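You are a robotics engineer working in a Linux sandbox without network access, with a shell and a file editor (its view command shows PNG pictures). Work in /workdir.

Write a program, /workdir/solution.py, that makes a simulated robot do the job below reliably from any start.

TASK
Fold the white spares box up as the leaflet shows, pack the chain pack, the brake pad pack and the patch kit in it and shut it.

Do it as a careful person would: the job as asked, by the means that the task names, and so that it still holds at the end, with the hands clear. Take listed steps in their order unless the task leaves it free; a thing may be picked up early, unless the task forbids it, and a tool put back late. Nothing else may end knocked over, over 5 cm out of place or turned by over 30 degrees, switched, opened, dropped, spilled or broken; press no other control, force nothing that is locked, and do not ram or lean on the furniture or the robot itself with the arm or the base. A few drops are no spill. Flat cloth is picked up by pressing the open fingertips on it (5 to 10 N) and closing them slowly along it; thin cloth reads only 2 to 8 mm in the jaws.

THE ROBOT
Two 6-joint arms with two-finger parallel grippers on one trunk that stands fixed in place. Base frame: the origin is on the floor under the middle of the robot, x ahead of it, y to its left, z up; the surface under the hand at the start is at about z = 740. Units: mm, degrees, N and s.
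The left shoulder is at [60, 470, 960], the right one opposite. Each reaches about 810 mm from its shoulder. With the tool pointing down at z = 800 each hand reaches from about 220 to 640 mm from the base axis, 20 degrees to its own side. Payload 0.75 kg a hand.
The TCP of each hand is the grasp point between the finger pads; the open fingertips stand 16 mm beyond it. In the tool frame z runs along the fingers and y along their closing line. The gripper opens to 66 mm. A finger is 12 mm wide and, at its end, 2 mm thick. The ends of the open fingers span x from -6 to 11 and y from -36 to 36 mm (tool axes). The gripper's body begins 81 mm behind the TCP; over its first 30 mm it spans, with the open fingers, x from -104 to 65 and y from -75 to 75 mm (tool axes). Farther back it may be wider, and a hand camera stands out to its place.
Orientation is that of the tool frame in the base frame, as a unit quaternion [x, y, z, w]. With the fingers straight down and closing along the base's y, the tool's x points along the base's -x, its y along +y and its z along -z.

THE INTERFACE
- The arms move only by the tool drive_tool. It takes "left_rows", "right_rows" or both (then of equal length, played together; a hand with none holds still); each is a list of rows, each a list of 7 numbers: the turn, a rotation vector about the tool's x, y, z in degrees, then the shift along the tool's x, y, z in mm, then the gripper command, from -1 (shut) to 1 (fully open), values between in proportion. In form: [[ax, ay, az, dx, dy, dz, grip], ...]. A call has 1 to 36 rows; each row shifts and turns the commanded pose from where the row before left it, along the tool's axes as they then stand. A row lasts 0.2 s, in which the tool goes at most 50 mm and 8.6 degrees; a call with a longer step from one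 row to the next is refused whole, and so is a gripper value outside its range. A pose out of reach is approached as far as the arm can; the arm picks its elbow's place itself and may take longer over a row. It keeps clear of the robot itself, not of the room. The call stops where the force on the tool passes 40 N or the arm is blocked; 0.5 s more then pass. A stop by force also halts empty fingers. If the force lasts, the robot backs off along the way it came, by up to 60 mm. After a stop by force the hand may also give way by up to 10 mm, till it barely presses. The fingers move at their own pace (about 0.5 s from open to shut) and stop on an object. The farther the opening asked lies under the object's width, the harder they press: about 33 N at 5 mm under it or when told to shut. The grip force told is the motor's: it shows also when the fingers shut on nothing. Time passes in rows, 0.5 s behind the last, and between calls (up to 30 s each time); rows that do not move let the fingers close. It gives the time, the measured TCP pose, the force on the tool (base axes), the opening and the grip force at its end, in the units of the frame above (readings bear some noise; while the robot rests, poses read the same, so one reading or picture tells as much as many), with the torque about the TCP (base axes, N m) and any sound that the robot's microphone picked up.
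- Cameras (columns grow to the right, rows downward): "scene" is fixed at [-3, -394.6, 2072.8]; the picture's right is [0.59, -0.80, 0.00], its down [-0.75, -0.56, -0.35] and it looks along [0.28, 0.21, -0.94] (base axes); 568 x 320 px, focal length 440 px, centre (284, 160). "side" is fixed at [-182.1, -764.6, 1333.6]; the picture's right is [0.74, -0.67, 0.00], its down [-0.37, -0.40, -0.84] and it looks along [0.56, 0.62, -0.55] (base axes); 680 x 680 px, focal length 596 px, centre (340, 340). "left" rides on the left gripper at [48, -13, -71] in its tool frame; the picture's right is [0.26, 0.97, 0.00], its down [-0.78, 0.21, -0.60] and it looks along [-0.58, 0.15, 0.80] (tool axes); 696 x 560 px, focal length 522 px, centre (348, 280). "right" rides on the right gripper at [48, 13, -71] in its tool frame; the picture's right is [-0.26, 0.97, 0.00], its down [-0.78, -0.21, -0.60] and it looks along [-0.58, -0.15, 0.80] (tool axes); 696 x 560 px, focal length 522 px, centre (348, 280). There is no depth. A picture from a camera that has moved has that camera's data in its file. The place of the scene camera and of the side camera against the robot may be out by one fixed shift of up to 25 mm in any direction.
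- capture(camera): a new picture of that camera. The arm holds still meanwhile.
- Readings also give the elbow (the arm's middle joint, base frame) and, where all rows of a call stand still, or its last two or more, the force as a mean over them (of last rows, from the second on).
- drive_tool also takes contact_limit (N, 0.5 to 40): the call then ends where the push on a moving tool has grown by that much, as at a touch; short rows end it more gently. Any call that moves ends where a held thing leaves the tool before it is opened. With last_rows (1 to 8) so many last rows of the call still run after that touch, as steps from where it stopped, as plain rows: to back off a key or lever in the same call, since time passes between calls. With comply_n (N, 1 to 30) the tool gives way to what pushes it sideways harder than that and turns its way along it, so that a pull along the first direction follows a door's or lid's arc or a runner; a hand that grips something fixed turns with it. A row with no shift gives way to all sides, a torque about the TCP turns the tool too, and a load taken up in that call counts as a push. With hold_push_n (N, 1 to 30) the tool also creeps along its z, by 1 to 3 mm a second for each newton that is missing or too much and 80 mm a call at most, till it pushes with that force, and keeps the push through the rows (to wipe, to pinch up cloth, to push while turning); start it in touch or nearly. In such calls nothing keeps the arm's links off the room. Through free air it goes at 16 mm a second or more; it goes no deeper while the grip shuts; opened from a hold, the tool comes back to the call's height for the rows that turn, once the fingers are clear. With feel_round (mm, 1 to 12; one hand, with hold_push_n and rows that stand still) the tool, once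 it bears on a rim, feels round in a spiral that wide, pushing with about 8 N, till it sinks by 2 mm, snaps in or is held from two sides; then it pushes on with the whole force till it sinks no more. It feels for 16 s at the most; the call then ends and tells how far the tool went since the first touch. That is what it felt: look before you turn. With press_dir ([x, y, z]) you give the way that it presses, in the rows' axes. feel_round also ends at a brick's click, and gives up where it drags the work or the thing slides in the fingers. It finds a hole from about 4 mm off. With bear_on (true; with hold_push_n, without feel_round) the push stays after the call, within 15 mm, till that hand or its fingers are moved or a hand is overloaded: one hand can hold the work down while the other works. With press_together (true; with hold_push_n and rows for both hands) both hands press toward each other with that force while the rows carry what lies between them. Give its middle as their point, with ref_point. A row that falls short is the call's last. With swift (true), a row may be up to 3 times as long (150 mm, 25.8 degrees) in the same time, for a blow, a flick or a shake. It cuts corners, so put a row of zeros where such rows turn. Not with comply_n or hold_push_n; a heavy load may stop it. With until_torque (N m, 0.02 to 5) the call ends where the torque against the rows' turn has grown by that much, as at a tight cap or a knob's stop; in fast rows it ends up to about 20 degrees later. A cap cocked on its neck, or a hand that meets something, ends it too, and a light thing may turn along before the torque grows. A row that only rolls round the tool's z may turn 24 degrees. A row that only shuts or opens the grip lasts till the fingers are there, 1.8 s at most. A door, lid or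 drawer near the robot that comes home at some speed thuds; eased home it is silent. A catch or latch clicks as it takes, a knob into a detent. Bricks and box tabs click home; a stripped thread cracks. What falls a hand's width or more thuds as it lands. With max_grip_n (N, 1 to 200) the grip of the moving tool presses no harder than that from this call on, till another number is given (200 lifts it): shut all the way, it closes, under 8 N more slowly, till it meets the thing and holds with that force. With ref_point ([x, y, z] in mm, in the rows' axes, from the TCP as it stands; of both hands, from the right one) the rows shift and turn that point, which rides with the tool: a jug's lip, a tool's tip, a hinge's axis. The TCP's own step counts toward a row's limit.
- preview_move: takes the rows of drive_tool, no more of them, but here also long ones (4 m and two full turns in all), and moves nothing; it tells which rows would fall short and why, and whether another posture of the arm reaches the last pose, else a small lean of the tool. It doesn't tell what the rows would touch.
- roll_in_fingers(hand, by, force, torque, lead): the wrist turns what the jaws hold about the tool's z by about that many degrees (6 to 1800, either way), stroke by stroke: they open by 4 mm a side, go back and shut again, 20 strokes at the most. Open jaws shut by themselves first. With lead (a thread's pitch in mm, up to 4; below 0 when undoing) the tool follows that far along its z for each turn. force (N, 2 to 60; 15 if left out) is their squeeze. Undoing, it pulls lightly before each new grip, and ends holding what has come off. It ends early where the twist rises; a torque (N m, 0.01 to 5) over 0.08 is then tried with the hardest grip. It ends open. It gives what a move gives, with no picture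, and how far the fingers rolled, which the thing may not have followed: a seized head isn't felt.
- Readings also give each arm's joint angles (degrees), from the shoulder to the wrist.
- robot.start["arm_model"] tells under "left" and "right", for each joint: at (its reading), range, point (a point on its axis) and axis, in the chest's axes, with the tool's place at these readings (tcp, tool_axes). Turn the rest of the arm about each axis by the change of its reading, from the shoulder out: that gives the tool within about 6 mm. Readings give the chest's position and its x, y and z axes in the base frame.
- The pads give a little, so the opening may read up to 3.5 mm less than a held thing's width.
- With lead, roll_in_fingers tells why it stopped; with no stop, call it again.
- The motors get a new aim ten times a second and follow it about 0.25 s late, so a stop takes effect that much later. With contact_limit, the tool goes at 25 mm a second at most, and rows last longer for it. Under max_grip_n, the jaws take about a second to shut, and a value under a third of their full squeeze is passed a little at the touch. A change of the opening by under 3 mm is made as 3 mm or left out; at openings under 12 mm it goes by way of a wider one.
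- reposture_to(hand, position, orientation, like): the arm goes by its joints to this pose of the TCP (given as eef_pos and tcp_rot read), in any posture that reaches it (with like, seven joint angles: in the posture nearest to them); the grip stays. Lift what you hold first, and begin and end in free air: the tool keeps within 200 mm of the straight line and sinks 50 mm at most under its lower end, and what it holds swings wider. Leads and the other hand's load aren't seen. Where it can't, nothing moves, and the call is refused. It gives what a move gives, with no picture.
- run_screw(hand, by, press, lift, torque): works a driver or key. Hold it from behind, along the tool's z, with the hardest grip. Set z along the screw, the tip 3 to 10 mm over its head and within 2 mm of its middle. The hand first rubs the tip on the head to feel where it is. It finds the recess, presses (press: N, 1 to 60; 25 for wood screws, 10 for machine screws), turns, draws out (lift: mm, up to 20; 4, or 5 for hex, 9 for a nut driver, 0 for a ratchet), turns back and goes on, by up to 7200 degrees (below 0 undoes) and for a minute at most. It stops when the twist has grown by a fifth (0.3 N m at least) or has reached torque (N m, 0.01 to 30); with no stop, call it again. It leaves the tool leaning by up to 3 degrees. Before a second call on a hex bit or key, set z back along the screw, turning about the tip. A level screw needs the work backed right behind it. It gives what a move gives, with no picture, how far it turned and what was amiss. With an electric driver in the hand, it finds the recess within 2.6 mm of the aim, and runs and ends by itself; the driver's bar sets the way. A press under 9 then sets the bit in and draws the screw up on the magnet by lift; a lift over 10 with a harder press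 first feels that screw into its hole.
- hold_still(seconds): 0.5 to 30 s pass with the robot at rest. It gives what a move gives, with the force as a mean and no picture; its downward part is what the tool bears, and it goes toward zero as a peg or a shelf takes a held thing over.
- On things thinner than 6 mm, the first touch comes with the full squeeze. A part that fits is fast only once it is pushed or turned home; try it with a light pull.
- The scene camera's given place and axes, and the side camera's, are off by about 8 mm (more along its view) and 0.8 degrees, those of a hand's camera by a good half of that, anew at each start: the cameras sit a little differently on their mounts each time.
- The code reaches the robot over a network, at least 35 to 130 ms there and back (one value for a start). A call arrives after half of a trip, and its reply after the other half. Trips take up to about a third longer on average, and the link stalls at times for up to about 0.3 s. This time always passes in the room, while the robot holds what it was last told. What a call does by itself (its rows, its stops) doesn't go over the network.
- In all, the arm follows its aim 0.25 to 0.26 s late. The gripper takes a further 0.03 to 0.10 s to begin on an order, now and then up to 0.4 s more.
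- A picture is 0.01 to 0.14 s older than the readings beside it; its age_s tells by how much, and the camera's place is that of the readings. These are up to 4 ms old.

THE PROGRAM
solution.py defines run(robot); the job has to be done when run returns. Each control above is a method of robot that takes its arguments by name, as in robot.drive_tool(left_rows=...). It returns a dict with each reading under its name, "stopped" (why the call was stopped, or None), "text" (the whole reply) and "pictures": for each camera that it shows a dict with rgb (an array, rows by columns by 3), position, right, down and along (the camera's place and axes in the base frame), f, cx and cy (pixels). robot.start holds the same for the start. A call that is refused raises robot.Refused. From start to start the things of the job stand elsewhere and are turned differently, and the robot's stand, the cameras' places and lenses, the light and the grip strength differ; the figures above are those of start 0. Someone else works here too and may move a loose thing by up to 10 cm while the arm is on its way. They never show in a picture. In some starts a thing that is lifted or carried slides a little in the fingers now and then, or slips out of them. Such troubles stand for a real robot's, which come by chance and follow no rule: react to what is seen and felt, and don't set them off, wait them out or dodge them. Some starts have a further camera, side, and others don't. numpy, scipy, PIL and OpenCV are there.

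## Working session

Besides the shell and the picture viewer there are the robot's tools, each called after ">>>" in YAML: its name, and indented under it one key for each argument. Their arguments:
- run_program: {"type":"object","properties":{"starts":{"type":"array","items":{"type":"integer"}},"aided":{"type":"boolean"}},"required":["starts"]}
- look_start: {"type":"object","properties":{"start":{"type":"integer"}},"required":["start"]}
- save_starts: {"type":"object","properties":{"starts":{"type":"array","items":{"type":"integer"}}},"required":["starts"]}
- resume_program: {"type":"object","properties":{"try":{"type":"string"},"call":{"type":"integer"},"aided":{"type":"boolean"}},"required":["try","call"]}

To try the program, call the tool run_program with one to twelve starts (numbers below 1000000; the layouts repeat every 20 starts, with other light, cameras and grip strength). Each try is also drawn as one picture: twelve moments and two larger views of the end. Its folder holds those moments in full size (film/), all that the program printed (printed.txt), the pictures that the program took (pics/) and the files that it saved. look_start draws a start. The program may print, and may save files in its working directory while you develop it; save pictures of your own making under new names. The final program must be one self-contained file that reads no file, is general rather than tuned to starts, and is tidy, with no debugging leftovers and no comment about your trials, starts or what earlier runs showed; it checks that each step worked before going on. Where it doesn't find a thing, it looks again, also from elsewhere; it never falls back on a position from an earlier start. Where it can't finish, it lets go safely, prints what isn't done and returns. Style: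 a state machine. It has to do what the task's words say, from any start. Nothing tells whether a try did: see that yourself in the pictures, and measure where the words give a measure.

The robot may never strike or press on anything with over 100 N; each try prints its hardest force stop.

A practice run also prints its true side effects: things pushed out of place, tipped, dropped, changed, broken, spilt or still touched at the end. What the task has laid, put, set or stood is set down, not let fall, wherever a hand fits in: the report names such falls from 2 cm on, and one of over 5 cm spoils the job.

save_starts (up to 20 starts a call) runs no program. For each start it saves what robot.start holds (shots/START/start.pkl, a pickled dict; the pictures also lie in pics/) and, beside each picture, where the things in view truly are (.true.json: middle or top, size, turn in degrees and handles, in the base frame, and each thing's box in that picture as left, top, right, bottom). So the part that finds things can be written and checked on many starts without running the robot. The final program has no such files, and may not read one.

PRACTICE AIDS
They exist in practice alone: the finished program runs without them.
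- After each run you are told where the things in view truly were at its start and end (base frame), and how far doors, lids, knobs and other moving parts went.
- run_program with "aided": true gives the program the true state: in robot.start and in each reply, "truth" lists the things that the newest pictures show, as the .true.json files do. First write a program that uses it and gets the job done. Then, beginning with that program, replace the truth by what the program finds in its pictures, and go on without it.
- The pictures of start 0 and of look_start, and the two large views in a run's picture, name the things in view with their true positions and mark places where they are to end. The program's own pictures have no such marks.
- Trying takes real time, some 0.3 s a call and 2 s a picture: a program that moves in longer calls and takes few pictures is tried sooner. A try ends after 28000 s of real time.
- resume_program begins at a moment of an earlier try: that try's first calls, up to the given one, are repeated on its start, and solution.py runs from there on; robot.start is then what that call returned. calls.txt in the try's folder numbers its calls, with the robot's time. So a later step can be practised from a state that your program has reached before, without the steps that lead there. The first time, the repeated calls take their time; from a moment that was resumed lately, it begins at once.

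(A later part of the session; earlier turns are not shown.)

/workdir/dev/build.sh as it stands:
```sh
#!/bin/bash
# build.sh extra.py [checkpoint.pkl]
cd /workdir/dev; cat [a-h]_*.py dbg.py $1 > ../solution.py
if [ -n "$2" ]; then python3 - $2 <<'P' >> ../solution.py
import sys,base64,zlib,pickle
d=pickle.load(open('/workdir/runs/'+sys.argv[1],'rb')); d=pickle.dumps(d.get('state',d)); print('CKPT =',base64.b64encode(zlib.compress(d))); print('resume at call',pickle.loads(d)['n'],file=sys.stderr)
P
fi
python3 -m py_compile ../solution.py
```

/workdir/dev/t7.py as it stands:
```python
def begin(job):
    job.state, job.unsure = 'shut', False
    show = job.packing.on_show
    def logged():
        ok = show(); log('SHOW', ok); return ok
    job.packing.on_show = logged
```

```bash
cd /workdir && cat dev/h_job.py dev/dbg.py
```

```text
# ---------------------------------------------------------------- the job

SIDES = {"far side": (392, 22), "near side": (404, 14)}                          # the box's x for folding each, and its slack
EARS = {"far front ear": (78, 150, -42), "near front ear": (78, 150, 76),        # least angle, angle to turn it to,
        "far back ear": (88, 158, 76), "near back ear": (88, 158, 76)}           # and where the left hand is out of the way
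WINGS = {"far wing": -18, "near wing": 6}                                        # the box's yaw for folding each
STEPS = {"survey": "find the blank", "sides": "fold the side walls up", "ears": "turn the ears in",
         "rim": "crease the front wall", "front": "roll the front wall and lock its tabs",
         "wings": "fold the lid's wings", "flap": "fold the lid's flap", "lid": "raise the back wall and the lid",
         "packs": "pack the three spares", "shut": "shut the box"}
MOST_TURNS, MOST_SETBACKS = 50, 15


class Job:
    """The state machine. A state checks the box; it either names the next state, or acts once and is run again."""

    def __init__(self, robot):
        self.robot, self.body = robot, Body(robot)
        self.sight = Sight(self.body)
        self.lookout = Lookout(self.body, self.sight)
        self.folds = Folds(self.lookout)
        self.packing = Packing(self.folds)
        self.state, self.turns, self.setbacks, self.tries = "survey", Counter(), Counter(), Counter()
        self.unsure, self.moves, self.held_at, self.in_box = False, 0, None, []

    def run(self):
        while self.state != "done" and self.turns[self.state] < MOST_TURNS and self.setbacks[self.state] < MOST_SETBACKS:
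            self.turns[self.state] += 1
            try:
                if self.unsure:
                    self.lookout.inspect()
                self.unsure = self.state not in ("survey", "packs")
                following = getattr(self, self.state)()
                if following:
                    self.state, self.unsure = following, False
                    checkpoint(self, following) #dev
            except (Setback, self.robot.Refused, ValueError) as trouble:
                print(f"Trying again to {STEPS[self.state]}: {trouble}")
                self.setbacks[self.state] += 1
                self.moves = -isinstance(trouble, OutOfReach)
                self.recover()
        self.clear_away()
        if self.state != "done":
            print("Not done:", "; ".join(list(STEPS.values())[list(STEPS).index(self.state):]) + ".")
        elif not self.folds.tabs_home():
            print("The box is folded, packed and shut, but a tab of its front wall was not heard to click home.")
        else:
            print("The box is folded, packed and shut.")

    def recover(self):
        """Takes the hands aside, last the one that holds the box down, and doubts what was believed."""
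        hands = sorted(HANDS, key=lambda hand: hand in self.lookout.pressing)
        self.lookout.pressing.clear()
        self.unsure = self.state != "survey"
        self.sight.stirred(10, 3)
        for _ in range(2):
            hands = [hand for hand in hands if not self.drew_back(hand)]

    def drew_back(self, hand):
        here = self.body.arms[hand].pose()
        loose = Pose(here.tip(), here.R, here.gap, grip=min(FULL_GAP, here.gap + 15))
        try:
            if here.tip()[2] < self.sight.headroom() - 10:
                self.body.work(hand, loose, backed_off(loose, 50), backed_off(loose, 50).shifted(50 * EZ), max_grip_n=200)
            self.body.anchor(hand)
            self.lookout.stand_by(hand)
        except (Setback, self.robot.Refused):
            return False
        return True

    def clear_away(self):
        if self.lookout.pressing:
            self.recover()
        for hand in HANDS:
            try:
                self.lookout.stand_by(hand)
            except (Setback, self.robot.Refused):
                self.recover()

    def moved_to(self, x, y, yaw, slack):
        """Moves the box toward a place if it lies too far from it, and tells whether it had to."""
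        box = self.sight.box
        goal = box.but({"x": x, "y": y, "yaw": yaw})
        misses = {panel: np.linalg.norm((middle_of(goal, panel) - middle_of(box, panel))[:2]) for panel in ("lid", "front")}
        patience = np.interp(self.moves, (-1, 0, 1, 7), (0.3, 1, 1, 3))
        if max(np.linalg.norm(goal.origin - box.origin) / slack, abs(wrap(yaw - box["yaw"])) / max(5, slack / 5)) < patience:
            self.moves = 0
            return False
        self.moves, self.unsure = self.moves + 1, True
        if max(box[side] for side in SIDES) > 55:
            self.folds.carry(x, y, yaw)
        else:
            leading = "lid" if y < box["y"] else "front"
            panel = leading if misses[leading] > 30 else max(misses, key=misses.get)
            self.folds.shove(panel, middle_of(goal, panel))
        return True

    def survey(self):
        self.lookout.survey()
        return "sides"

    def low_side(self, allowance=0):
        """A side wall that stands too low and can still be bent further, since its ears aren't turned in."""
        box = self.sight.box
        return next((side for side in SIDES if box[side] + allowance < 85 - 3 * max(0, self.tries[side] - 1) ** 2
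                     and max(box[ear] for ear in ears_of(side)) < 45), None)

    def open_ear(self, allowance=0):
        return next((ear for ear in EARS if self.sight.box[ear] + allowance < EARS[ear][0] and self.tries[ear] < 4), None)

    def sides(self):
        box, side = self.sight.box, self.low_side()
        if side is None:
            return "ears"
        if self.moved_to(SIDES[side][0], -222, 0, SIDES[side][1]):
            return None
        if box[side] < 36:
            self.folds.thumb_stroke(side)
        elif box[side] < 55:
            self.folds.fold_over(side, 120)
        else:
            self.folds.pinch_and_lean(side, 15)
            self.tries[side] += 1
        return None

    def ears(self):
        ear, sagged = self.open_ear(), self.low_side(4)
        if "left" in self.lookout.pressing and (sagged or ear is None or EARS[ear][2] != self.held_at):
            self.folds.lift_off("left")
        if sagged or ear is None:
            return "sides" if sagged else "rim"
        _, goal, self.held_at = EARS[ear]
        if "left" not in self.lookout.pressing:
            self.lookout.stand_by("left")
            if self.moved_to(370, -246, 0, 15):
                return None
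            self.lookout.stand_by("right")
            self.folds.hold_down((self.held_at, 182), "inner")
        self.folds.fold_ear(ear, goal + 4 * self.tries[ear])
        self.tries[ear] += 1
        return None

    def rim(self):
        """Bends the front wall's three creases while it lies flat, so that it rolls over by itself when it is raised."""
        box, folds = self.sight.box, self.folds
        rolled = bend(box, "inner") > 80
        if rolled and box["front"] > 25:
            return "front"
        if bend(box, "inner") < 20 and self.open_ear(10):
            return "ears"
        self.lookout.stand_by("left")
        if self.moved_to(370, -246, 0, 25):
            return None
        if bend(box, "inner") < 9:
            folds.thumb_stroke("inner")
        elif rolled:
            folds.thumb_stroke("front")
        else:
            first = bend(box, "inner") < 36
            folds.pin(*(((0, 115), "front", 0, (25, 18), 20) if first else ((0, -10), "base", 36, (26, 18))))
            folds.lever_inner_wall(*((100, -42) if first else (160, 0)))
            folds.lift_off("right")
        return None

    def front(self):
        rolled = self.sight.box["front"] > 80 and bend(self.sight.box, "inner") > 150
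        if self.folds.tabs_home() or (rolled and self.tries["tabs"] >= 2):
            return "wings"
        if self.moved_to(340, -128, -3, 10):
            return None
        if rolled:
            self.tries["tabs"] += 1
            self.folds.press_tabs_again()
        else:
            self.folds.roll_front()
        return None

    def crease_lid_panel(self, name, goals):
        if self.sight.box[name] < 36:
            self.folds.thumb_stroke(name)
        else:
            self.folds.fold_over(name, np.interp(self.tries[name], (0, 1, 5), goals))
            self.tries[name] += 1

    def wings(self):
        wing = next((wing for wing in WINGS if self.sight.box[wing] < 88.5 - self.tries[wing] // 2), None)
        if wing is None:
            return "flap"
        if not self.moved_to(400, -140, WINGS[wing], 25):
            self.crease_lid_panel(wing, (158, 159, 172))
        return None

    def flap(self):
        if self.sight.box["flap"] > 66 - self.tries["flap"] // 2:
            return "lid"
        if not self.moved_to(380, -140, 0, 30):
            self.crease_lid_panel("flap", (126, 124, 138))
        return None

    def lid(self):
        box, holding = self.sight.box, "left" in self.lookout.pressing
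        if box["back"] + box["lid"] > 33:
            return self.folds.lift_off("left") if holding else "packs"
        if not holding:
            if self.moved_to(345, -125, -3, 12):
                return None
            self.lookout.stand_by("right")
            self.folds.hold_down((0, 20), "base")
        if box["back"] + box["lid"] < max(3, 15 - 6 * self.tries["lid"]):
            self.folds.lift_lid()
            self.tries["lid"] += 1
        else:
            self.folds.raise_lid()
        return None

    def packs(self):
        name = next((name for name in BERTHS if name not in self.in_box), None)
        if name is None:
            self.in_box = [name for name in BERTHS if self.packing.packed(name)]
            return "shut" if len(self.in_box) == len(BERTHS) else None
        if self.moved_to(345, -125, -3, 25):
            return None
        self.lookout.stand_by("right")
        if self.tries[name] and self.packing.packed(name, 13 if self.tries[name] < 6 else np.inf):
            self.in_box.append(name)
        else:
            self.tries[name] += 1
            self.packing.pack(name)
        return None

    def shut(self):
        """The lower the lid lies, the flatter a flap would have to be that has stayed outside the front wall."""
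        box = self.sight.box
        swing = box["back"] + box["lid"]
        self.lookout.stand_by("left")
        if box["back"] > 80 and swing > 172 and box["flap"] > np.interp(swing, (172, 178), (55, 30)):
            if not self.packing.on_show():
                return "done"
            self.sight.either(LID_CREASES, *SPRUNG_OPEN)
        elif box["lid"] > 35 or not self.moved_to(345, -125, -3, 45):
            self.folds.shut_lid()
        return None


def run(robot):
    Job(robot).run()


# ---- development helpers
import base64, json, pickle, time, zlib
from PIL import Image
np.set_printoptions(suppress=True, precision=1, linewidth=200)
TRUE_NAMES = {'front wall': 'front', 'wall top': 'rim', 'inner wall': 'inner', 'back wall': 'back', 'lid': 'lid', 'lid flap': 'flap',
              'left side': 'far side', 'right side': 'near side', 'left front ear': 'far front ear', 'left back ear': 'far back ear',
              'right front ear': 'near front ear', 'right back ear': 'near back ear', 'left lid wing': 'far wing', 'right lid wing': 'near wing'}
SHORT = {n: ''.join(w[0] for w in n.split()).upper() if ' ' in n else n for n in CREASES}
def true_values(things):
    v = {}; piv = {}
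    for t in things or []:
        n = t['name'].replace('white spares box', '').strip()
        if n == '' and 'centre' in t:
            v.update(x=t['centre'][0], y=t['centre'][1], yaw=wrap(t['yaw'] + 180), tilt=t['tilt'])
        elif n in TRUE_NAMES: v[TRUE_NAMES[n]] = t['now']; piv[TRUE_NAMES[n]] = np.array(t['pivot'])
    if 'x' in v and not v['tilt']:
        b = Box(**{k: x for k, x in v.items() if k != 'tilt'})
        P = [(b.crease(n)[0][:2], p[:2], b.crease(n)[1][:2]) for n, p in piv.items() if n in ('front', 'back', 'far side', 'near side') or
             (abs(v.get('back', 9)) + abs(v.get('lid', 9)) < 1 and n in ('lid', 'flap', 'far wing', 'near wing'))]
        A = [[1, 0, 0], [0, 1, 0], [0, 0, 1]]; y = [0, 0, 0]
        for m, p, a in P:
            d = m - b.origin[:2]
            for nrm in [vec(-a[1], a[0])] + ([a] if abs((p - m) @ a) < 3 else []):
                A.append([*nrm, np.radians(nrm @ (-d[1], d[0]))]); y.append((p - m) @ nrm)
        s = np.linalg.lstsq(np.array(A), np.array(y), rcond=None)[0]
        v['x'] += s[0]; v['y'] += s[1]; v['yaw'] += s[2]
    return v
def brief(v):
    return ' '.join(f"{SHORT.get(k,k)}={x:.0f}" for k, x in v.items() if k in ('x', 'y', 'yaw') or (k not in ('z','roll','pitch') and abs(x) > 1.5))
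def overlay(fit):
    fit.apply(np.r_[fit.values - fit.prior, np.zeros(6 * len(fit.views))]); ims = []; n = 0
    for view, e in zip(fit.views, fit.edges):
        im = np.ascontiguousarray((view.rgb * np.where(view.hidden > 0, .7, 1)[..., None]).astype(np.uint8))
        for i, q in enumerate(view.project(place(fit.box, e.panel, e.flat))):
            c = ((255, 0, 0) if e.polarity[i] else (255, 0, 255)) if not fit.hit[n + i] else (0, 200, 0) if e.polarity[i] else (0, 120, 255)
            cv2.circle(im, (int(q[0]), int(q[1])), 2 if view.rgb.shape[0] > 400 else 0, c, -1)
        n += len(e.panel); ims.append(im)
    return ims


class Spy:
    """Wraps the robot: keeps the newest truth and counts calls."""
    def __init__(s, robot):
        s.r = robot; s.start = robot.start; s.Refused = robot.Refused; s.T = {}; s.last = robot.start; s.things = {}; s.n = 0; s.pic = None
        s.see(robot.start)
    def see(s, reply):
        s.fresh = true_values(reply.get('truth')); s.T.update(s.fresh)
        for t in reply.get('truth') or []: s.things[t['name']] = t
        return reply
    def capture(s, camera): s.n += 1; r = s.see(s.r.capture(camera=camera)); s.pic = r['pictures'][camera]; return r
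    def drive_tool(s, **k):
        if JOB: CALLS.append((s.n + 1, JOB[0].state, ACT[0], {h: (a.q, a.offset, a.gap) for h, a in JOB[0].body.arms.items()}, list(PATHS)))
        PATHS.clear(); s.n += 1; s.last = s.see(s.r.drive_tool(**k)); return s.last
    def hold_still(s, **k): s.n += 1; s.last = s.see(s.r.hold_still(**k)); return s.last
    def reposture_to(s, **k): s.n += 1; s.last = s.see(s.r.reposture_to(**k)); return s.last
    def __getattr__(s, n): return getattr(s.r, n)

def state_of(job):
    S = job.sight
    return dict(n=job.body.robot.n, T=dict(job.body.robot.T), sight={k: copy.deepcopy(v) for k, v in S.__dict__.items() if k not in ('body', 'look', 'fit', 'healed', 'belied')},
                job={k: copy.deepcopy(v) for k, v in job.__dict__.items() if isinstance(v, (dict, list, set, int, float, str, tuple, np.ndarray)) and k not in ('arms',)},
                arms={h: {k: (dict(v.__dict__) if k == 'aim' else copy.deepcopy(v)) for k, v in a.__dict__.items()} for h, a in job.body.arms.items()})
def load_state(job, st):
    job.sight.guesses = []
    if st['job']['state'] in list(STEPS)[5:]: job.folds.clicks_due = 0
    job.body.robot.n = st['n']; job.body.robot.T = {**st['T'], **job.body.robot.T}; job.sight.__dict__.update(st['sight']); job.__dict__.update(st['job'])
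    for h, a in job.body.arms.items():
        for k, v in st['arms'][h].items():
            if k == 'aim': a.aim.__dict__.update(v)
            else: setattr(a, k, v)
def checkpoint(job, name):
    pickle.dump(state_of(job), open(f'ck_{name}.pkl', 'wb')); flush(f'== {name} @{job.body.robot.n} t={job.body.robot.last["time_s"]:.0f}')
def restore(job):
    if 'CKPT' in globals(): load_state(job, pickle.loads(zlib.decompress(base64.b64decode(CKPT)))); return True
def errors_of(job, k=1):
    S, T = job.sight, job.body.robot.T
    err = {n: S.box[n] - x for n, x in T.items() if n not in ('tilt', 'inner')}
    if 'inner' in T: err['inner'] = bend(S.box, 'inner') - T['inner'] - T['rim']
    return {n: e for n, e in err.items() if abs(e) > max(k * (11 if n in 'xy' else 2.2 if n == 'yaw' else 10 if n == 'rim' else 5), 3 * S.doubt(n))}
def take_truth(job, names=None):
    S = job.sight
    for k, x in job.body.robot.T.items():
        if k != 'tilt' and (names is None or k in names or (k in ('rim', 'inner') and {'rim', 'inner'} & set(names))): S.expect(k, x, 3 if k in 'xy' else 1 if k == 'yaw' else 1.5)
def shorten(e): return ' '.join(f'{SHORT.get(k,k)}{x:+.0f}' for k, x in e.items())
def watch(job, fix=True):
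    """Logs each look and each act; with the truth at hand it reports errors and (fix) mends gross ones."""
    S, r, look, inspect = job.sight, job.body.robot, job.sight.look, job.lookout.inspect
    def spy_look(*cameras, **k):
        st = state_of(job); shots = {c: r.capture(camera=c) for c in cameras}; r.capture = lambda camera: shots[camera]
        try: ok = look(*cameras, **k)
        finally: del r.capture
        pics = {c: {n: (cv2.imencode('.png', v)[1] if n == 'rgb' else v) for n, v in shot['pictures'][c].items()} for c, shot in shots.items()}
        pickle.dump(dict(state=st, pics=pics, kw=k, T=dict(r.T), ok=ok), open(f'look_{r.n:03d}.pkl', 'wb'))
        err = errors_of(job) if r.n > 12 else {}
        if ok is False or (ok and err and err.keys() != WRONG.keys()): log(f"<{r.n}{''.join(c[0] for c in cameras)}", shorten(err) if ok else 'NOFIT', '>')
        if ok: WRONG.clear(); WRONG.update(err)
        return ok
    def spy_inspect():
        n = r.n
        try: inspect()
        finally:
            err = errors_of(job, 1.8)
            if err and fix: log('FIX', shorten(err)); take_truth(job, err)
            T = r.T or job.sight.box.values; new = {k: x for k, x in T.items() if abs(x - SEEN.get(k, 0)) > (4 if k in 'xy' else 2) and k not in ('z', 'roll', 'pitch')}; SEEN.update(new)
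            flush(n, ACT[0], '>', ' '.join(f'{SHORT.get(k,k)}={x:.0f}' for k, x in new.items()), '|' * ((r.n - n) // 3 - 0)); ACT[0] = ''
    S.look = spy_look; job.lookout.inspect = spy_inspect
    def named(obj, name):
        f = getattr(obj, name)
        def g(*a, **k): ACT[0] += name[:5] + ' ' + (SHORT.get(a[0], a[0][:5]) + ' ' if a and isinstance(a[0], str) else ''); return f(*a, **k)
        setattr(obj, name, g)
    for name in 'thumb_stroke fold_over pinch_and_lean shove carry fold_ear lever_inner_wall roll_front press_tabs_again lift_lid raise_lid shut_lid'.split(): named(job.folds, name)
WRONG, SEEN, ACT = {}, {}, ['']
LOG = []
def log(*a): LOG.append(' '.join(str(x) for x in a))
def flush(*a):
    with open('log.txt', 'a') as f: _print(*a, *LOG, file=f)
    LOG.clear()
_print = print
def print(*a):
    if str(a[0]).startswith('Trying again'): log('!!', str(a[0]).split(': ', 1)[1][:110].replace('the force on the tool passed its limit at', 'FORCE'))
    else: _print(*a)
def where(self, H, name):
    arm = self.arms['right']; d = arm.pose().tip(H.inner) - H.origin
    T = self.body.robot.T; extra = f"{T['front']:.0f},{T['rim']:.0f},{T['inner']:.0f}" if name in ('inner', 'front') else f"{T.get(name, -1):.0f}"
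    log(f"{extra}/g{arm.gap:.0f}/N{arm.squeeze:.0f}/A{d@H.out:.0f}/F{arm.force[2]:.0f}")
def show(self, k):
    T = self.body.robot.T; arm = self.arms['left']; P = arm.pose(); H = Hinge(self.sight.box, 'front'); a, b = (P.tip(f) - H.origin for f in (1, -1))
    lean = np.degrees(np.arctan2(P.R[:, 2] @ H.out, -P.R[:, 2] @ H.up))
    log(f"{k}:{T['front']:.0f},{T['rim']:.0f},{T['inner']:.0f}/{T['far side']:.0f},{T['near side']:.0f} g{arm.gap:.0f}N{arm.squeeze:.0f}i{b@H.up:.0f}")
JOB, LAGS, PATHS, CALLS, TRIP = [], [], [], [], []
def begin(job): pass
STOP, FIX, SETBACKS, TURNS = "done", False, 12, MOST_TURNS
def run(robot):
    job = Job(Spy(robot)); watch(job, FIX); restore(job); JOB.append(job)
    globals()['MOST_TURNS'] = TURNS
    if 'CKPT' in globals(): job.turns.clear(); SEEN.update(job.body.robot.T)
    if STOP != 'done': setattr(job, STOP, lambda: 'done')
    recover = job.recover; left = [SETBACKS]
    def limited():
        left[0] -= 1
        if left[0] <= 0: raise StopIteration
        recover()
    job.recover = limited; roll = job.folds.roll_front; rolls = []
    def few_rolls():
        rolls.append(1)
        if len(rolls) > 2: raise StopIteration
        return roll()
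    job.folds.roll_front = few_rolls
    try:
        if not begin(job): job.run()
    except StopIteration: pass
    finally: flush(brief(job.body.robot.T)); pickle.dump(CALLS, open('paths.pkl', 'wb'))
```

```bash
cd /workdir && cat dev/c_motion.py && cat solution.py | tail -c 400 && ls runs | tail -15 && tail -5 runs/134_start252/calls.txt
```

```text
# ---------------------------------------------------------------- moving the arms

STIFFNESS = vec(1.6, 4.6, 3.9, 0.8, 1.1, 0.75)              # N m for a degree of each joint
LAG_BAND = vec(0.3, 0.63, 0.47, 0.18, 0.16, 0.3)            # degrees by which friction holds a joint back
STAND_X, STAND_TOP = 176.0, 848.0                           # the robot's own stand, with a margin
BOARD_Y, PACK_TOP = -15.0, 769.0                            # the packs lie to the left of this
NO_PUSH = np.zeros(3)
GRIPPER_BODY = {hand: np.vstack(gripper_parts(hand, 0)[4:]) for hand in HANDS}


class Setback(Exception):
    """A step went wrong in a way that a new look and a new try may mend."""


class OutOfReach(Setback):
    """An arm can't get to where it is needed."""


class Pose:
    """A gripper pose, given by the place of one fingertip (finger -1 or 1) or of the point between them (0).

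    `push` is the force that this point is to exert, `grip` the opening asked for where it isn't `gap`,
    and `pace` the millimetres of a row on the way here.
    """

    def __init__(self, tip, R, gap, finger=0, push=NO_PUSH, grip=None, pace=25.0):
        lever = R @ (TIP + EY * finger * gap / 2)
        self.tcp, self.R, self.gap, self.pace = tip - lever, R, gap, pace
        self.wrench = np.r_[push, np.cross(lever, push)]
        self.grip = gap if grip is None else grip
        self.sudden = grip is not None

    def tip(self, finger=0):
        return self.tcp + self.R @ (TIP + EY * finger * self.gap / 2)

    def shifted(self, shift, pace=25.0):
        return Pose(self.tip() + shift, self.R, self.gap, grip=self.grip if self.sudden else None, pace=pace)

    def rows_from(self, start):
        turn = np.linalg.norm(to_rotvec(start.R.T @ self.R))
        return max(1, int(np.ceil(max(np.linalg.norm(self.tcp - start.tcp) / self.pace, turn / min(self.pace / 2, 6.5),
                                      np.linalg.norm((self.wrench - start.wrench)[:3]) / 6) - 1e-6)))

    def steps_from(self, start, count):
        turn = to_rotvec(start.R.T @ self.R)
        for t in np.arange(1, count + 1) / count:
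            yield (start.tcp + (self.tcp - start.tcp) * t, start.R @ from_rotvec(turn * t),
                   start.wrench + (self.wrench - start.wrench) * t,
                   self.grip if self.sudden or start.sudden else start.grip + (self.grip - start.grip) * t)


def sag(hand, q):
    """The degrees by which each joint has to be asked for more, for the arm's own weight."""
    p, R, points, axes = chain(hand, q)
    weights = ((points[2], 4.9, 2), (points[3], 3.7, 3), (p - 115 * R[:, 2], 4.9, 6))
    return sum(w * (np.cross(at - points, EZ) * axes).sum(1) * (np.arange(6) < joints)
               for at, w, joints in weights) / 1000 / STIFFNESS


class Arm:
    """One arm: what it reads, where it truly is and what it has been told. A stop leaves the last of these `adrift`."""

    def __init__(self, hand, readings):
        self.hand = hand
        self.offset, self.bias, self.adrift = np.zeros(6), np.zeros(6), True
        self.read(readings)
        self.restart(self.read_pose)

    def read(self, readings):
        hand = self.hand
        self.read_pose = vec(*readings[hand + "_eef_pos"]), Rotation.from_quat(readings[hand + "_tcp_rot"]).as_matrix()
        self.read_q = np.delete(vec(*readings[hand + "_joint angles"]), 2)
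        self.gap, self.squeeze = readings[hand + "_finger_gap"], readings[hand + "_grip_force"]
        self.force = vec(*readings[hand + "_wrist_force"])

    def restart(self, told):
        self.told = told
        self.aim, self.lag = self.pose(), np.zeros(6)

    @property
    def q(self):
        return self.read_q + self.offset

    def pose(self):
        p, R = chain(self.hand, self.q)[:2]
        return Pose(p + R @ TIP, R, self.gap)

    def recalibrate(self, offset):
        """Takes new joint offsets; the pose last aimed at moves with them, since the arm doesn't."""
        (p0, R0), (p1, R1) = (chain(self.hand, self.read_q + o)[:2] for o in (self.offset, offset))
        self.aim.tcp, self.aim.R = self.aim.tcp + p1 - p0, R1 @ R0.T @ self.aim.R
        self.offset = offset.copy()

    def follow(self, poses, q=None):
        """The joint angles along these poses, or None where the arm can't go through them."""
        path = []
        for start, end in zip(poses[:1] + poses, poses):
            count = 1 + int(np.linalg.norm(to_rotvec(start.R.T @ end.R)) / 6)
            for tcp, R, _, _ in end.steps_from(start, count):
                q = joints_for(self.hand, tcp, R, q)
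                if q is None or (path and abs(q - path[-1]).max() > 45):
                    return None
                parts = GRIPPER_BODY[self.hand] @ R.T + tcp
                floor = np.where(parts[:, 0] < STAND_X, STAND_TOP, np.where(parts[:, 1] > BOARD_Y, PACK_TOP + 6, BENCH + 4))
                if (parts[:, 2] < floor).any():
                    return None
                path.append(q)

    def strain(self, poses):
        """How awkward these poses are: the wrist's travel, its nearness to its limits and the arm's stretch."""
        path = self.follow(poses)
        if path is None:
            return np.inf
        return (abs(np.diff(path[:, 3:], axis=0)).sum() / 3 + 8 * max(0, 15 - abs(path[:, 4]).min())
                + 3 * max(0, abs(path[:, [3, 5]]).max() - 150) + 3 * max(0, 45 - path[:, 2].min()))

    def rows(self, steps):
        """Rows of drive_tool for these steps, allowing for the joints' offsets, friction and give."""
        q, lag, (p, R), rows = self.q, self.lag, self.told, []
        moved = np.zeros(6)
        for tcp, axes, wrench, grip in steps:
            goal = joints_for(self.hand, tcp, axes, q)
            if goal is None:
                raise OutOfReach("a pose is out of reach")
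            change = goal - q
            moved = np.where(change * moved > 0, moved, 0) + change
            lag = np.clip(lag + 4 * change, -LAG_BAND, LAG_BAND)
            give = jacobian(self.hand, goal).T @ (wrench * np.repeat((np.degrees(1), 1), 3)) / 1000 / STIFFNESS
            q = goal
            PATHS.append((self.hand, goal, grip)) #dev
            told_q = goal - self.offset + sag(self.hand, goal) + self.bias + lag + give
            to_p, to_R = chain(self.hand, told_q)[:2]
            turn, shift = to_rotvec(R.T @ to_R), R.T @ (to_p - p)
            turn, shift = (a * min(1, most / max(np.linalg.norm(a), 1e-9)) for a, most in ((turn, 8.5), (shift, 49)))
            rows.append([float(a) for a in (*turn, *shift, np.clip(2 * grip / FULL_GAP - 1, -1, 1))])
            p, R = p + R @ shift, R @ from_rotvec(turn)
        return rows, ((p, R), told_q, lag, moved)

    def settle(self, plan, touching):
        """Notes what was told, and learns from where the arm came to rest in free air."""
        self.told, told_q, self.lag, moved = plan
        if not touching and not self.adrift:
            LAGS.append((self.hand, self.q, told_q - self.read_q - sag(self.hand, self.q), moved, self.bias, self.force)) #dev
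            lag = told_q - self.read_q - sag(self.hand, self.q) - self.bias
            surprise = np.where(abs(moved) > 1.0, 0.4 * (lag - self.lag), lag - lag.clip(-LAG_BAND, LAG_BAND))
            bias = np.clip(self.bias + surprise, -1.5, 1.5)
            self.lag, self.bias = np.clip(lag + self.bias - bias, -LAG_BAND, LAG_BAND), bias


class Body:
    """Both arms, and the calls that move them."""

    def __init__(self, robot):
        self.robot = robot
        self.arms = {hand: Arm(hand, robot.start) for hand in HANDS}
        self.clicks = 0

    def note(self, reply):
        for arm in self.arms.values():
            arm.read(reply)
        self.clicks += sum(line.count("click") for line in reply["text"].split("\n") if "heard" in line)

    def dwell(self, seconds):
        self.note(self.robot.hold_still(seconds=seconds))

    def grip(self, hand, *poses, force=200):
        """Shuts the fingers in these poses and waits till they bear on something or have come to rest."""
        arm = self.arms[hand]
        self.work(hand, *poses, max_grip_n=force)
        before = np.inf
        while arm.squeeze < 5 and before - arm.gap > 0.3:
            before = arm.gap
            self.dwell(0.5)

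    def anchor(self, hand):
        """Tells an arm in free air to go where it is, so that its command is known."""
        arm = self.arms[hand]
        p, R = chain(hand, arm.read_q + sag(hand, arm.q))[:2]
        self.note(self.robot.reposture_to(hand=hand, position=p.tolist(), like=np.insert(arm.read_q, 2, 0).tolist(),
                                          orientation=Rotation.from_matrix(R).as_quat().tolist()))
        arm.restart((p, R))
        arm.adrift = False

    def play(self, steps, aims, touching, harmless, options):
        """Runs the steps in calls of drive_tool. A stop that reads as `harmless` ends a call but not the move.

        Where one arm would meet the other, the hands first go back the way that they came.
        """
        while any(steps.values()):
            plans = {hand: self.arms[hand].rows(steps[hand][:36]) for hand in steps}
            reply = self.robot.drive_tool(**{hand + "_rows": rows for hand, (rows, _) in plans.items()}, **options)
            self.note(reply)
            done = 36
            if reply["stopped"] or "out of reach" in reply["text"]:
                for hand, arm in self.arms.items():
                    arm.adrift = True
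                    if hand in steps:
                        arm.restart(arm.read_pose)
                meeting = re.search(r"row (\d+): the arm would meet the other", reply["text"])
                if meeting and aims:
                    log('MEET') #dev
                    back = {hand: rest[:int(meeting[1])][-2::-1] for hand, rest in steps.items()}
                    self.play(back, {}, touching, harmless, options)
                pause = re.search(rf"row (\d+).*({harmless})", reply["stopped"] or "")
                if not pause or not touching:
                    log(*(l[:200] for l in reply["text"].split("\n") if "reach" in l)) #dev
                    raise Setback(reply["stopped"]) if reply["stopped"] else OutOfReach("a pose is out of reach")
                done = int(pause[1])
                log(f'({pause[2]})') #dev
            else:
                for hand, (_, plan) in plans.items():
                    self.arms[hand].settle(plan, touching)
            steps = {hand: rest[done:] for hand, rest in steps.items()}
        for hand, aim in aims.items():
            self.arms[hand].aim = copy.copy(aim)

    def together(self, paths, touching=False, harmless="left the tool", **options):
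        """Moves the hands straight from pose to pose, in step."""
        steps, aims = {hand: [] for hand in paths}, {hand: self.arms[hand].aim for hand in paths}
        for poses in zip(*paths.values()):
            count = max(pose.rows_from(aims[hand]) for hand, pose in zip(paths, poses))
            for hand, pose in zip(paths, poses):
                steps[hand] += pose.steps_from(aims[hand], count)
                aims[hand] = pose
        self.play(steps, aims, touching, harmless, options)

    def move(self, hand, *poses, **options):
        self.together({hand: poses}, **options)

    def work(self, hand, *poses, **options):
        """Moves in touch with card, which may spring out of the fingers meanwhile."""
        self.together({hand: poses}, touching=True, **options)

    def leave(self, hand, *poses, **options):
        """Moves out of touch. The joints' friction may set off a stop by force on the way, and the move goes on after it."""
        self.work(hand, *poses, harmless="left the tool|force", **options)

    def travel(self, hand, pose, height):
        """Goes to a pose by way of a height, turning the joints evenly in between."""
        arm, aim = self.arms[hand], self.arms[hand].aim
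        if arm.adrift:
            self.anchor(hand)
            arm.aim = aim
        start, end = (p.shifted(EZ * max(0, height - p.tip()[2]), 35) for p in (aim, pose))
        q0, q1 = arm.follow([start], arm.q), arm.follow([end])
        if q0 is None or q1 is None:
            raise OutOfReach("a pose is out of reach")
        way = [start]
        for t in np.linspace(0, 1, 2 + int(abs(q1 - q0).max() / 5))[1:]:
            p, R = chain(hand, (q0 + (q1 - q0) * t)[0])[:2]
            tip = p + R @ TIP
            way.append(Pose(np.r_[tip[:2], max(tip[2], height)], R, pose.gap, grip=pose.grip, pace=40))
        self.move(hand, *way, pose)
E9BqjcEmSsZpyAxZco+eGC4WXvJl757y2gyPnwF4mNWqATJwpi0z/Y4d4kRGfJ7wf4vRO7cttff2/Msn9C/7svwe5AF+OUuk/rAtsu/8Sgf7bfoG4Ev6jjJVgn5ZgWNvIR8P5MUb27sRySQdvhIdthcP/ZsdfHN9eAd4dSRbdYjgFVHU/dYKcxYCEUNV+cSgHJhLWN8f5/7Ne75IoP/vo2u/TsIxkn/Qjfvw+f4I7xaY2LO8nIF7F8m/1/d6NCpTtAwpNkoJ3CMtr/6yMo2dSTVuB/EvBmFopcqB0C/o1y03z0Z6DX3asR5z+PAbH2sGMXv42Bnpe3m7NaA4Cl1IhSU90Q/I+PZfBPOiC++e/NA8TR/3WVsUQ/4vj/8+n/bBic+e3+N2rJObg='
131_start248
132_start248
133_start248
134_start248
134_start251
134_start252
134_start253
134_start254
134_start255
134_start256
134_start257
134_start258
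134_start259
135_start259
136_start252
591 1352.9 s drive_tool
592 1353.0 s capture
593 1353.1 s capture
594 1365.2 s drive_tool
595 1369.0 s drive_tool
```

```bash
cd /workdir && ls -la runs/136_start252 | head -30; cat runs/136_start252/log.txt runs/136_start252/printed.txt; tail -3 runs/136_start252/calls.txt; ls -la solution.py dev/t7.py; cat dev/t_show.py | head -40
```

```text
total 1664
drwxr-xr-x   4 agent agent    4096 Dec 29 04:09 .
drwxr-xr-x 252 agent agent   12288 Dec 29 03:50 ..
-rw-r--r--   1 agent agent   13211 Jan  1  1970 calls.txt
-rw-r--r--   1 agent agent   15454 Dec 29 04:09 ck_done.pkl
drwxr-xr-x   2 agent agent    4096 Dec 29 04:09 film
-rw-r--r--   1 agent agent 1487242 Jan  1  1970 film.png
-rw-r--r--   1 agent agent     198 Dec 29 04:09 log.txt
-rw-r--r--   1 agent agent    5492 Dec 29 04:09 paths.pkl
drwxr-xr-x   2 agent agent    4096 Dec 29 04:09 pics
-rw-r--r--   1 agent agent      93 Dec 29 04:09 printed.txt
-rw-r--r--   1 agent agent  136777 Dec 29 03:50 solution.py
== done @598 t=1366 chs0.46 [ 8. 20. 19.] -0 pas0.64 [7. 5. 0.] -2 SHOW False
x=346 y=-124 yaw=-2 front=90 NFE=90 rim=86 NS=90 inner=94 back=49 FFE=90 FS=90 NBE=92 FBE=92 lid=40 NW=93 flap=76 FW=93
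The box is folded, packed and shut, but a tab of its front wall was not heard to click home.
596 1365.5 s drive_tool
597 1365.5 s capture
598 1365.6 s capture
-rw-r--r-- 1 agent agent    188 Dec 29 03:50 dev/t7.py
-rw-r--r-- 1 agent agent 136777 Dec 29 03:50 solution.py
from replay import *
import types
out={True:[],False:[]}
for d in sorted(glob.glob('/workdir/runs/1[0-3]*/ck_shut.pkl')):
    try: n=pickle.load(open(d,'rb'))['n']
    except Exception: continue
    for p in sorted(glob.glob(d.replace('ck_shut','look_*'))):
        if int(p[-7:-4])<=n: continue
        try:
            S,D=load(p)
            if 'left' not in D['pics'] or len(D['pics'])<2: continue
            P=types.SimpleNamespace(sight=S); Packing.on_show(P)
        except Exception as e: continue
        T=D['T']; out[T['back']+T['lid']>172].append((round(P.blue,3),round(T['back']+T['lid'])))
print('shut',len(out[True]),sorted(out[True])[-5:]); print('open',sorted(out[False]))
```

```bash
cd /workdir && grep -n -A6 "def on_show" solution.py | cut -c1-200; dev/build.sh t7.py 134_start252/ck_done.pkl; grep -n -A6 "def on_show" solution.py | cut -c1-200
```

```text
1932:    def on_show(self):
1933-        """Whether the blue or the green pack is still to be seen in the box; the lid bears red print."""
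1934-        views = [self.sight.view(camera) for camera in ("right", "scene")]
1935-        packs = [self.seen_in(view, name) for view in views for name in ("chain pack", "patch kit")]
1936-        return any(pack and self.over_floor(pack.foot) for pack in packs)
1937-
1938-
1932:    def on_show(self):
1933-        """Whether the left camera still sees the chain pack's blue within the box's walls."""
1934-        view, box = self.sight.view("left"), self.sight.box
1935-        tops = cuboid(np.linspace(-90, 90, 60), np.linspace(-75, 75, 50), (CARD + PACKS["chain pack"][2],)) @ box.R.T + box.origin
1936-        self.blue = np.mean(sample(tint(view, "chain pack")[0], view.project(tops)) > 0.9) #dev
1937-        return np.mean(sample(tint(view, "chain pack")[0], view.project(tops)) > 0.9) > 0.015
1938-resume at call 593
```

>>> resume_program:
  try: "134_start252"
  call: 593
  aided: true

```text
start 252: the program ran to its end; ended at 1504 s after 41 calls; force stops 0; side effects: none; picture: runs/137_start252/film.png
truly, at the start (base frame, mm): white spares box middle [422.0, -221.0, 741.0], turned 177.0 degrees; chain pack middle [494.0, 67.0, 759.0], turned -102.0 degrees; white spares box inside top [422.0, -222.0, 743.0], turned 177.0 degrees; brake pad pack middle [408.0, 87.0, 758.0], turned -105.0 degrees; patch kit middle [326.0, 106.0, 758.0], turned -109.0 degrees; spares board middle [408.0, 87.0, 744.0], turned -103.0 degrees; white spares box front wall middle [428.0, -113.0, 741.0], turned to -0.0 degrees (shut 90.0, open 0.0); white spares box right front ear middle [305.0, -106.0, 741.0], turned to -0.0 degrees (shut 90.0, open 0.0); white spares box wall top middle [429.0, -83.0, 741.0], turned to -0.0 degrees (shut 90.0, open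 0.0); white spares box right side middle [299.0, -214.0, 741.0], turned to 0.0 degrees (shut 90.0, open 0.0); white spares box inner wall middle [431.0, -53.0, 741.0], turned to -0.0 degrees (shut 90.0, open 0.0); white spares box back wall middle [416.0, -329.0, 741.0], turned to -0.0 degrees (shut 90.0, open 0.0); white spares box left front ear middle [551.0, -120.0, 741.0], turned to -0.0 degrees (shut 90.0, open 0.0); white spares box left side middle [545.0, -227.0, 741.0], turned to 0.0 degrees (shut 90.0, open 0.0); white spares box right back ear middle [293.0, -321.0, 741.0], turned to 0.0 degrees (shut 90.0, open 0.0); white spares box left back ear middle [539.0, -335.0, 741.0], turned to 0.0 degrees (shut 90.0, open 0.0)
truly, at the end (base frame, mm): white spares box middle [344.0, -77.0, 741.0], turned 176.0 degrees; chain pack middle [401.0, -88.0, 753.0], turned -97.0 degrees; brake pad pack middle [287.0, -65.0, 752.0], turned -91.0 degrees; patch kit middle [343.0, -68.0, 752.0], turned -95.0 degrees; white spares box back wall middle [338.0, -160.0, 768.0], turned to 87.8 degrees (shut 90.0, open 0.0); white spares box right back ear middle [271.0, -151.0, 768.0], turned to 89.5 degrees (shut 90.0, open 0.0); white spares box left back ear middle [406.0, -161.0, 768.0], turned to 89.5 degrees (shut 90.0, open 0.0); white spares box wall top middle [350.0, 1.0, 795.0], turned to 86.5 degrees (shut 90.0, open 0.0); white spares box lid middle [344.0, -84.0, 791.0], turned to 94.7 degrees (shut 90.0, open 0.0); spares board middle [408.0, 87.0, 744.0], turned -103.0 degrees; white spares box front wall middle [350.0, 4.0, 768.0], turned to 89.5 degrees (shut 90.0, open 0.0); white spares box inner wall middle [350.0, -3.0, 769.0], turned to 92.7 degrees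 (shut 90.0, open 0.0); white spares box lid flap middle [349.0, -7.0, 766.0], turned to 85.1 degrees (shut 90.0, open 0.0); white spares box right lid wing middle [253.0, -75.0, 771.0], turned to 92.3 degrees (shut 90.0, open 0.0); white spares box right side middle [248.0, -70.0, 768.0], turned to 89.7 degrees (shut 90.0, open 0.0); white spares box left lid wing middle [435.0, -89.0, 771.0], turned to 92.7 degrees (shut 90.0, open 0.0)
truly, parts that move: white spares box front wall turns from 90 (shut) to 0 (open) degrees: -0 at the start, -0 to 89.5 on the way, 89.5 at the end; white spares box right front ear turns from 90 (shut) to 0 (open) degrees: -0 at the start, -0 to 89.6 on the way, 89.6 at the end; white spares box wall top turns from 90 (shut) to 0 (open) degrees: -0 at the start, -0 to 86.5 on the way, 86.5 at the end; white spares box right side turns from 90 (shut) to 0 (open) degrees: 0 at the start, 0 to 89.7 on the way, 89.7 at the end; white spares box inner wall turns from 90 (shut) to 0 (open) degrees: -0 at the start, -0 to 93.5 on the way, 92.7 at the end; white spares box back wall turns from 90 (shut) to 0 (open) degrees: -0 at the start, -0 to 90.5 on the way, 87.8 at the end; white spares box left front ear turns from 90 (shut) to 0 (open) degrees: -0 at the start, -0 to -0 on the way, -0 at the end; white spares box left side turns from 90 (shut) to 0 (open) degrees: 0 at the start, 0 to 89.9 on the way, 89.9 at the end
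The box is folded, packed and shut, but a tab of its front wall was not heard to click home.
```

```bash
cd /workdir && cat runs/137_start252/log.txt | cut -c1-400; grep -n -A3 "def tabs_home" solution.py; grep -n "clicks_due" solution.py | cut -c1-160; dev/build.sh t5.py; tail -3 solution.py
```

```text
594  >  |||| SHOW True merits 189 237 236 179 merits 396 406 <600lr flap+6 > merits 486 496 merits 296 323
627 shut_  > y=-77 yaw=-4 back=88 FBE=90 lid=95 flap=85 | 1:90,58,76/y-93 x+8 front-3 ; m6.6(7.3) m-1.5(-1.0) x+8 front-3 2:85,71,114/y-93 3:87,86,119/y-93 4:88,95,85/y-77 merits 249 165 162 150 193
== done @632 t=1479 SHOW False
x=344 y=-77 yaw=-4 front=90 NFE=90 rim=86 NS=90 inner=93 back=88 FFE=90 FS=90 NBE=90 FBE=90 lid=95 NW=92 flap=85 FW=93
1619:    def tabs_home(self):
1620-        return self.body.clicks >= self.clicks_due
1621-
1622-    def lift_lid(self):
1252:        self.clicks_due, self.strokes = np.inf, Counter()
1555:        self.clicks_due = self.body.clicks + 2
1620:        return self.body.clicks >= self.clicks_due
2252:    if st['job']['state'] in list(STEPS)[5:]: job.folds.clicks_due = 0
    finally: flush(brief(job.body.robot.T)); pickle.dump(CALLS, open('paths.pkl', 'wb'))
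STOP = 'done'
TRIP.append(1)
```

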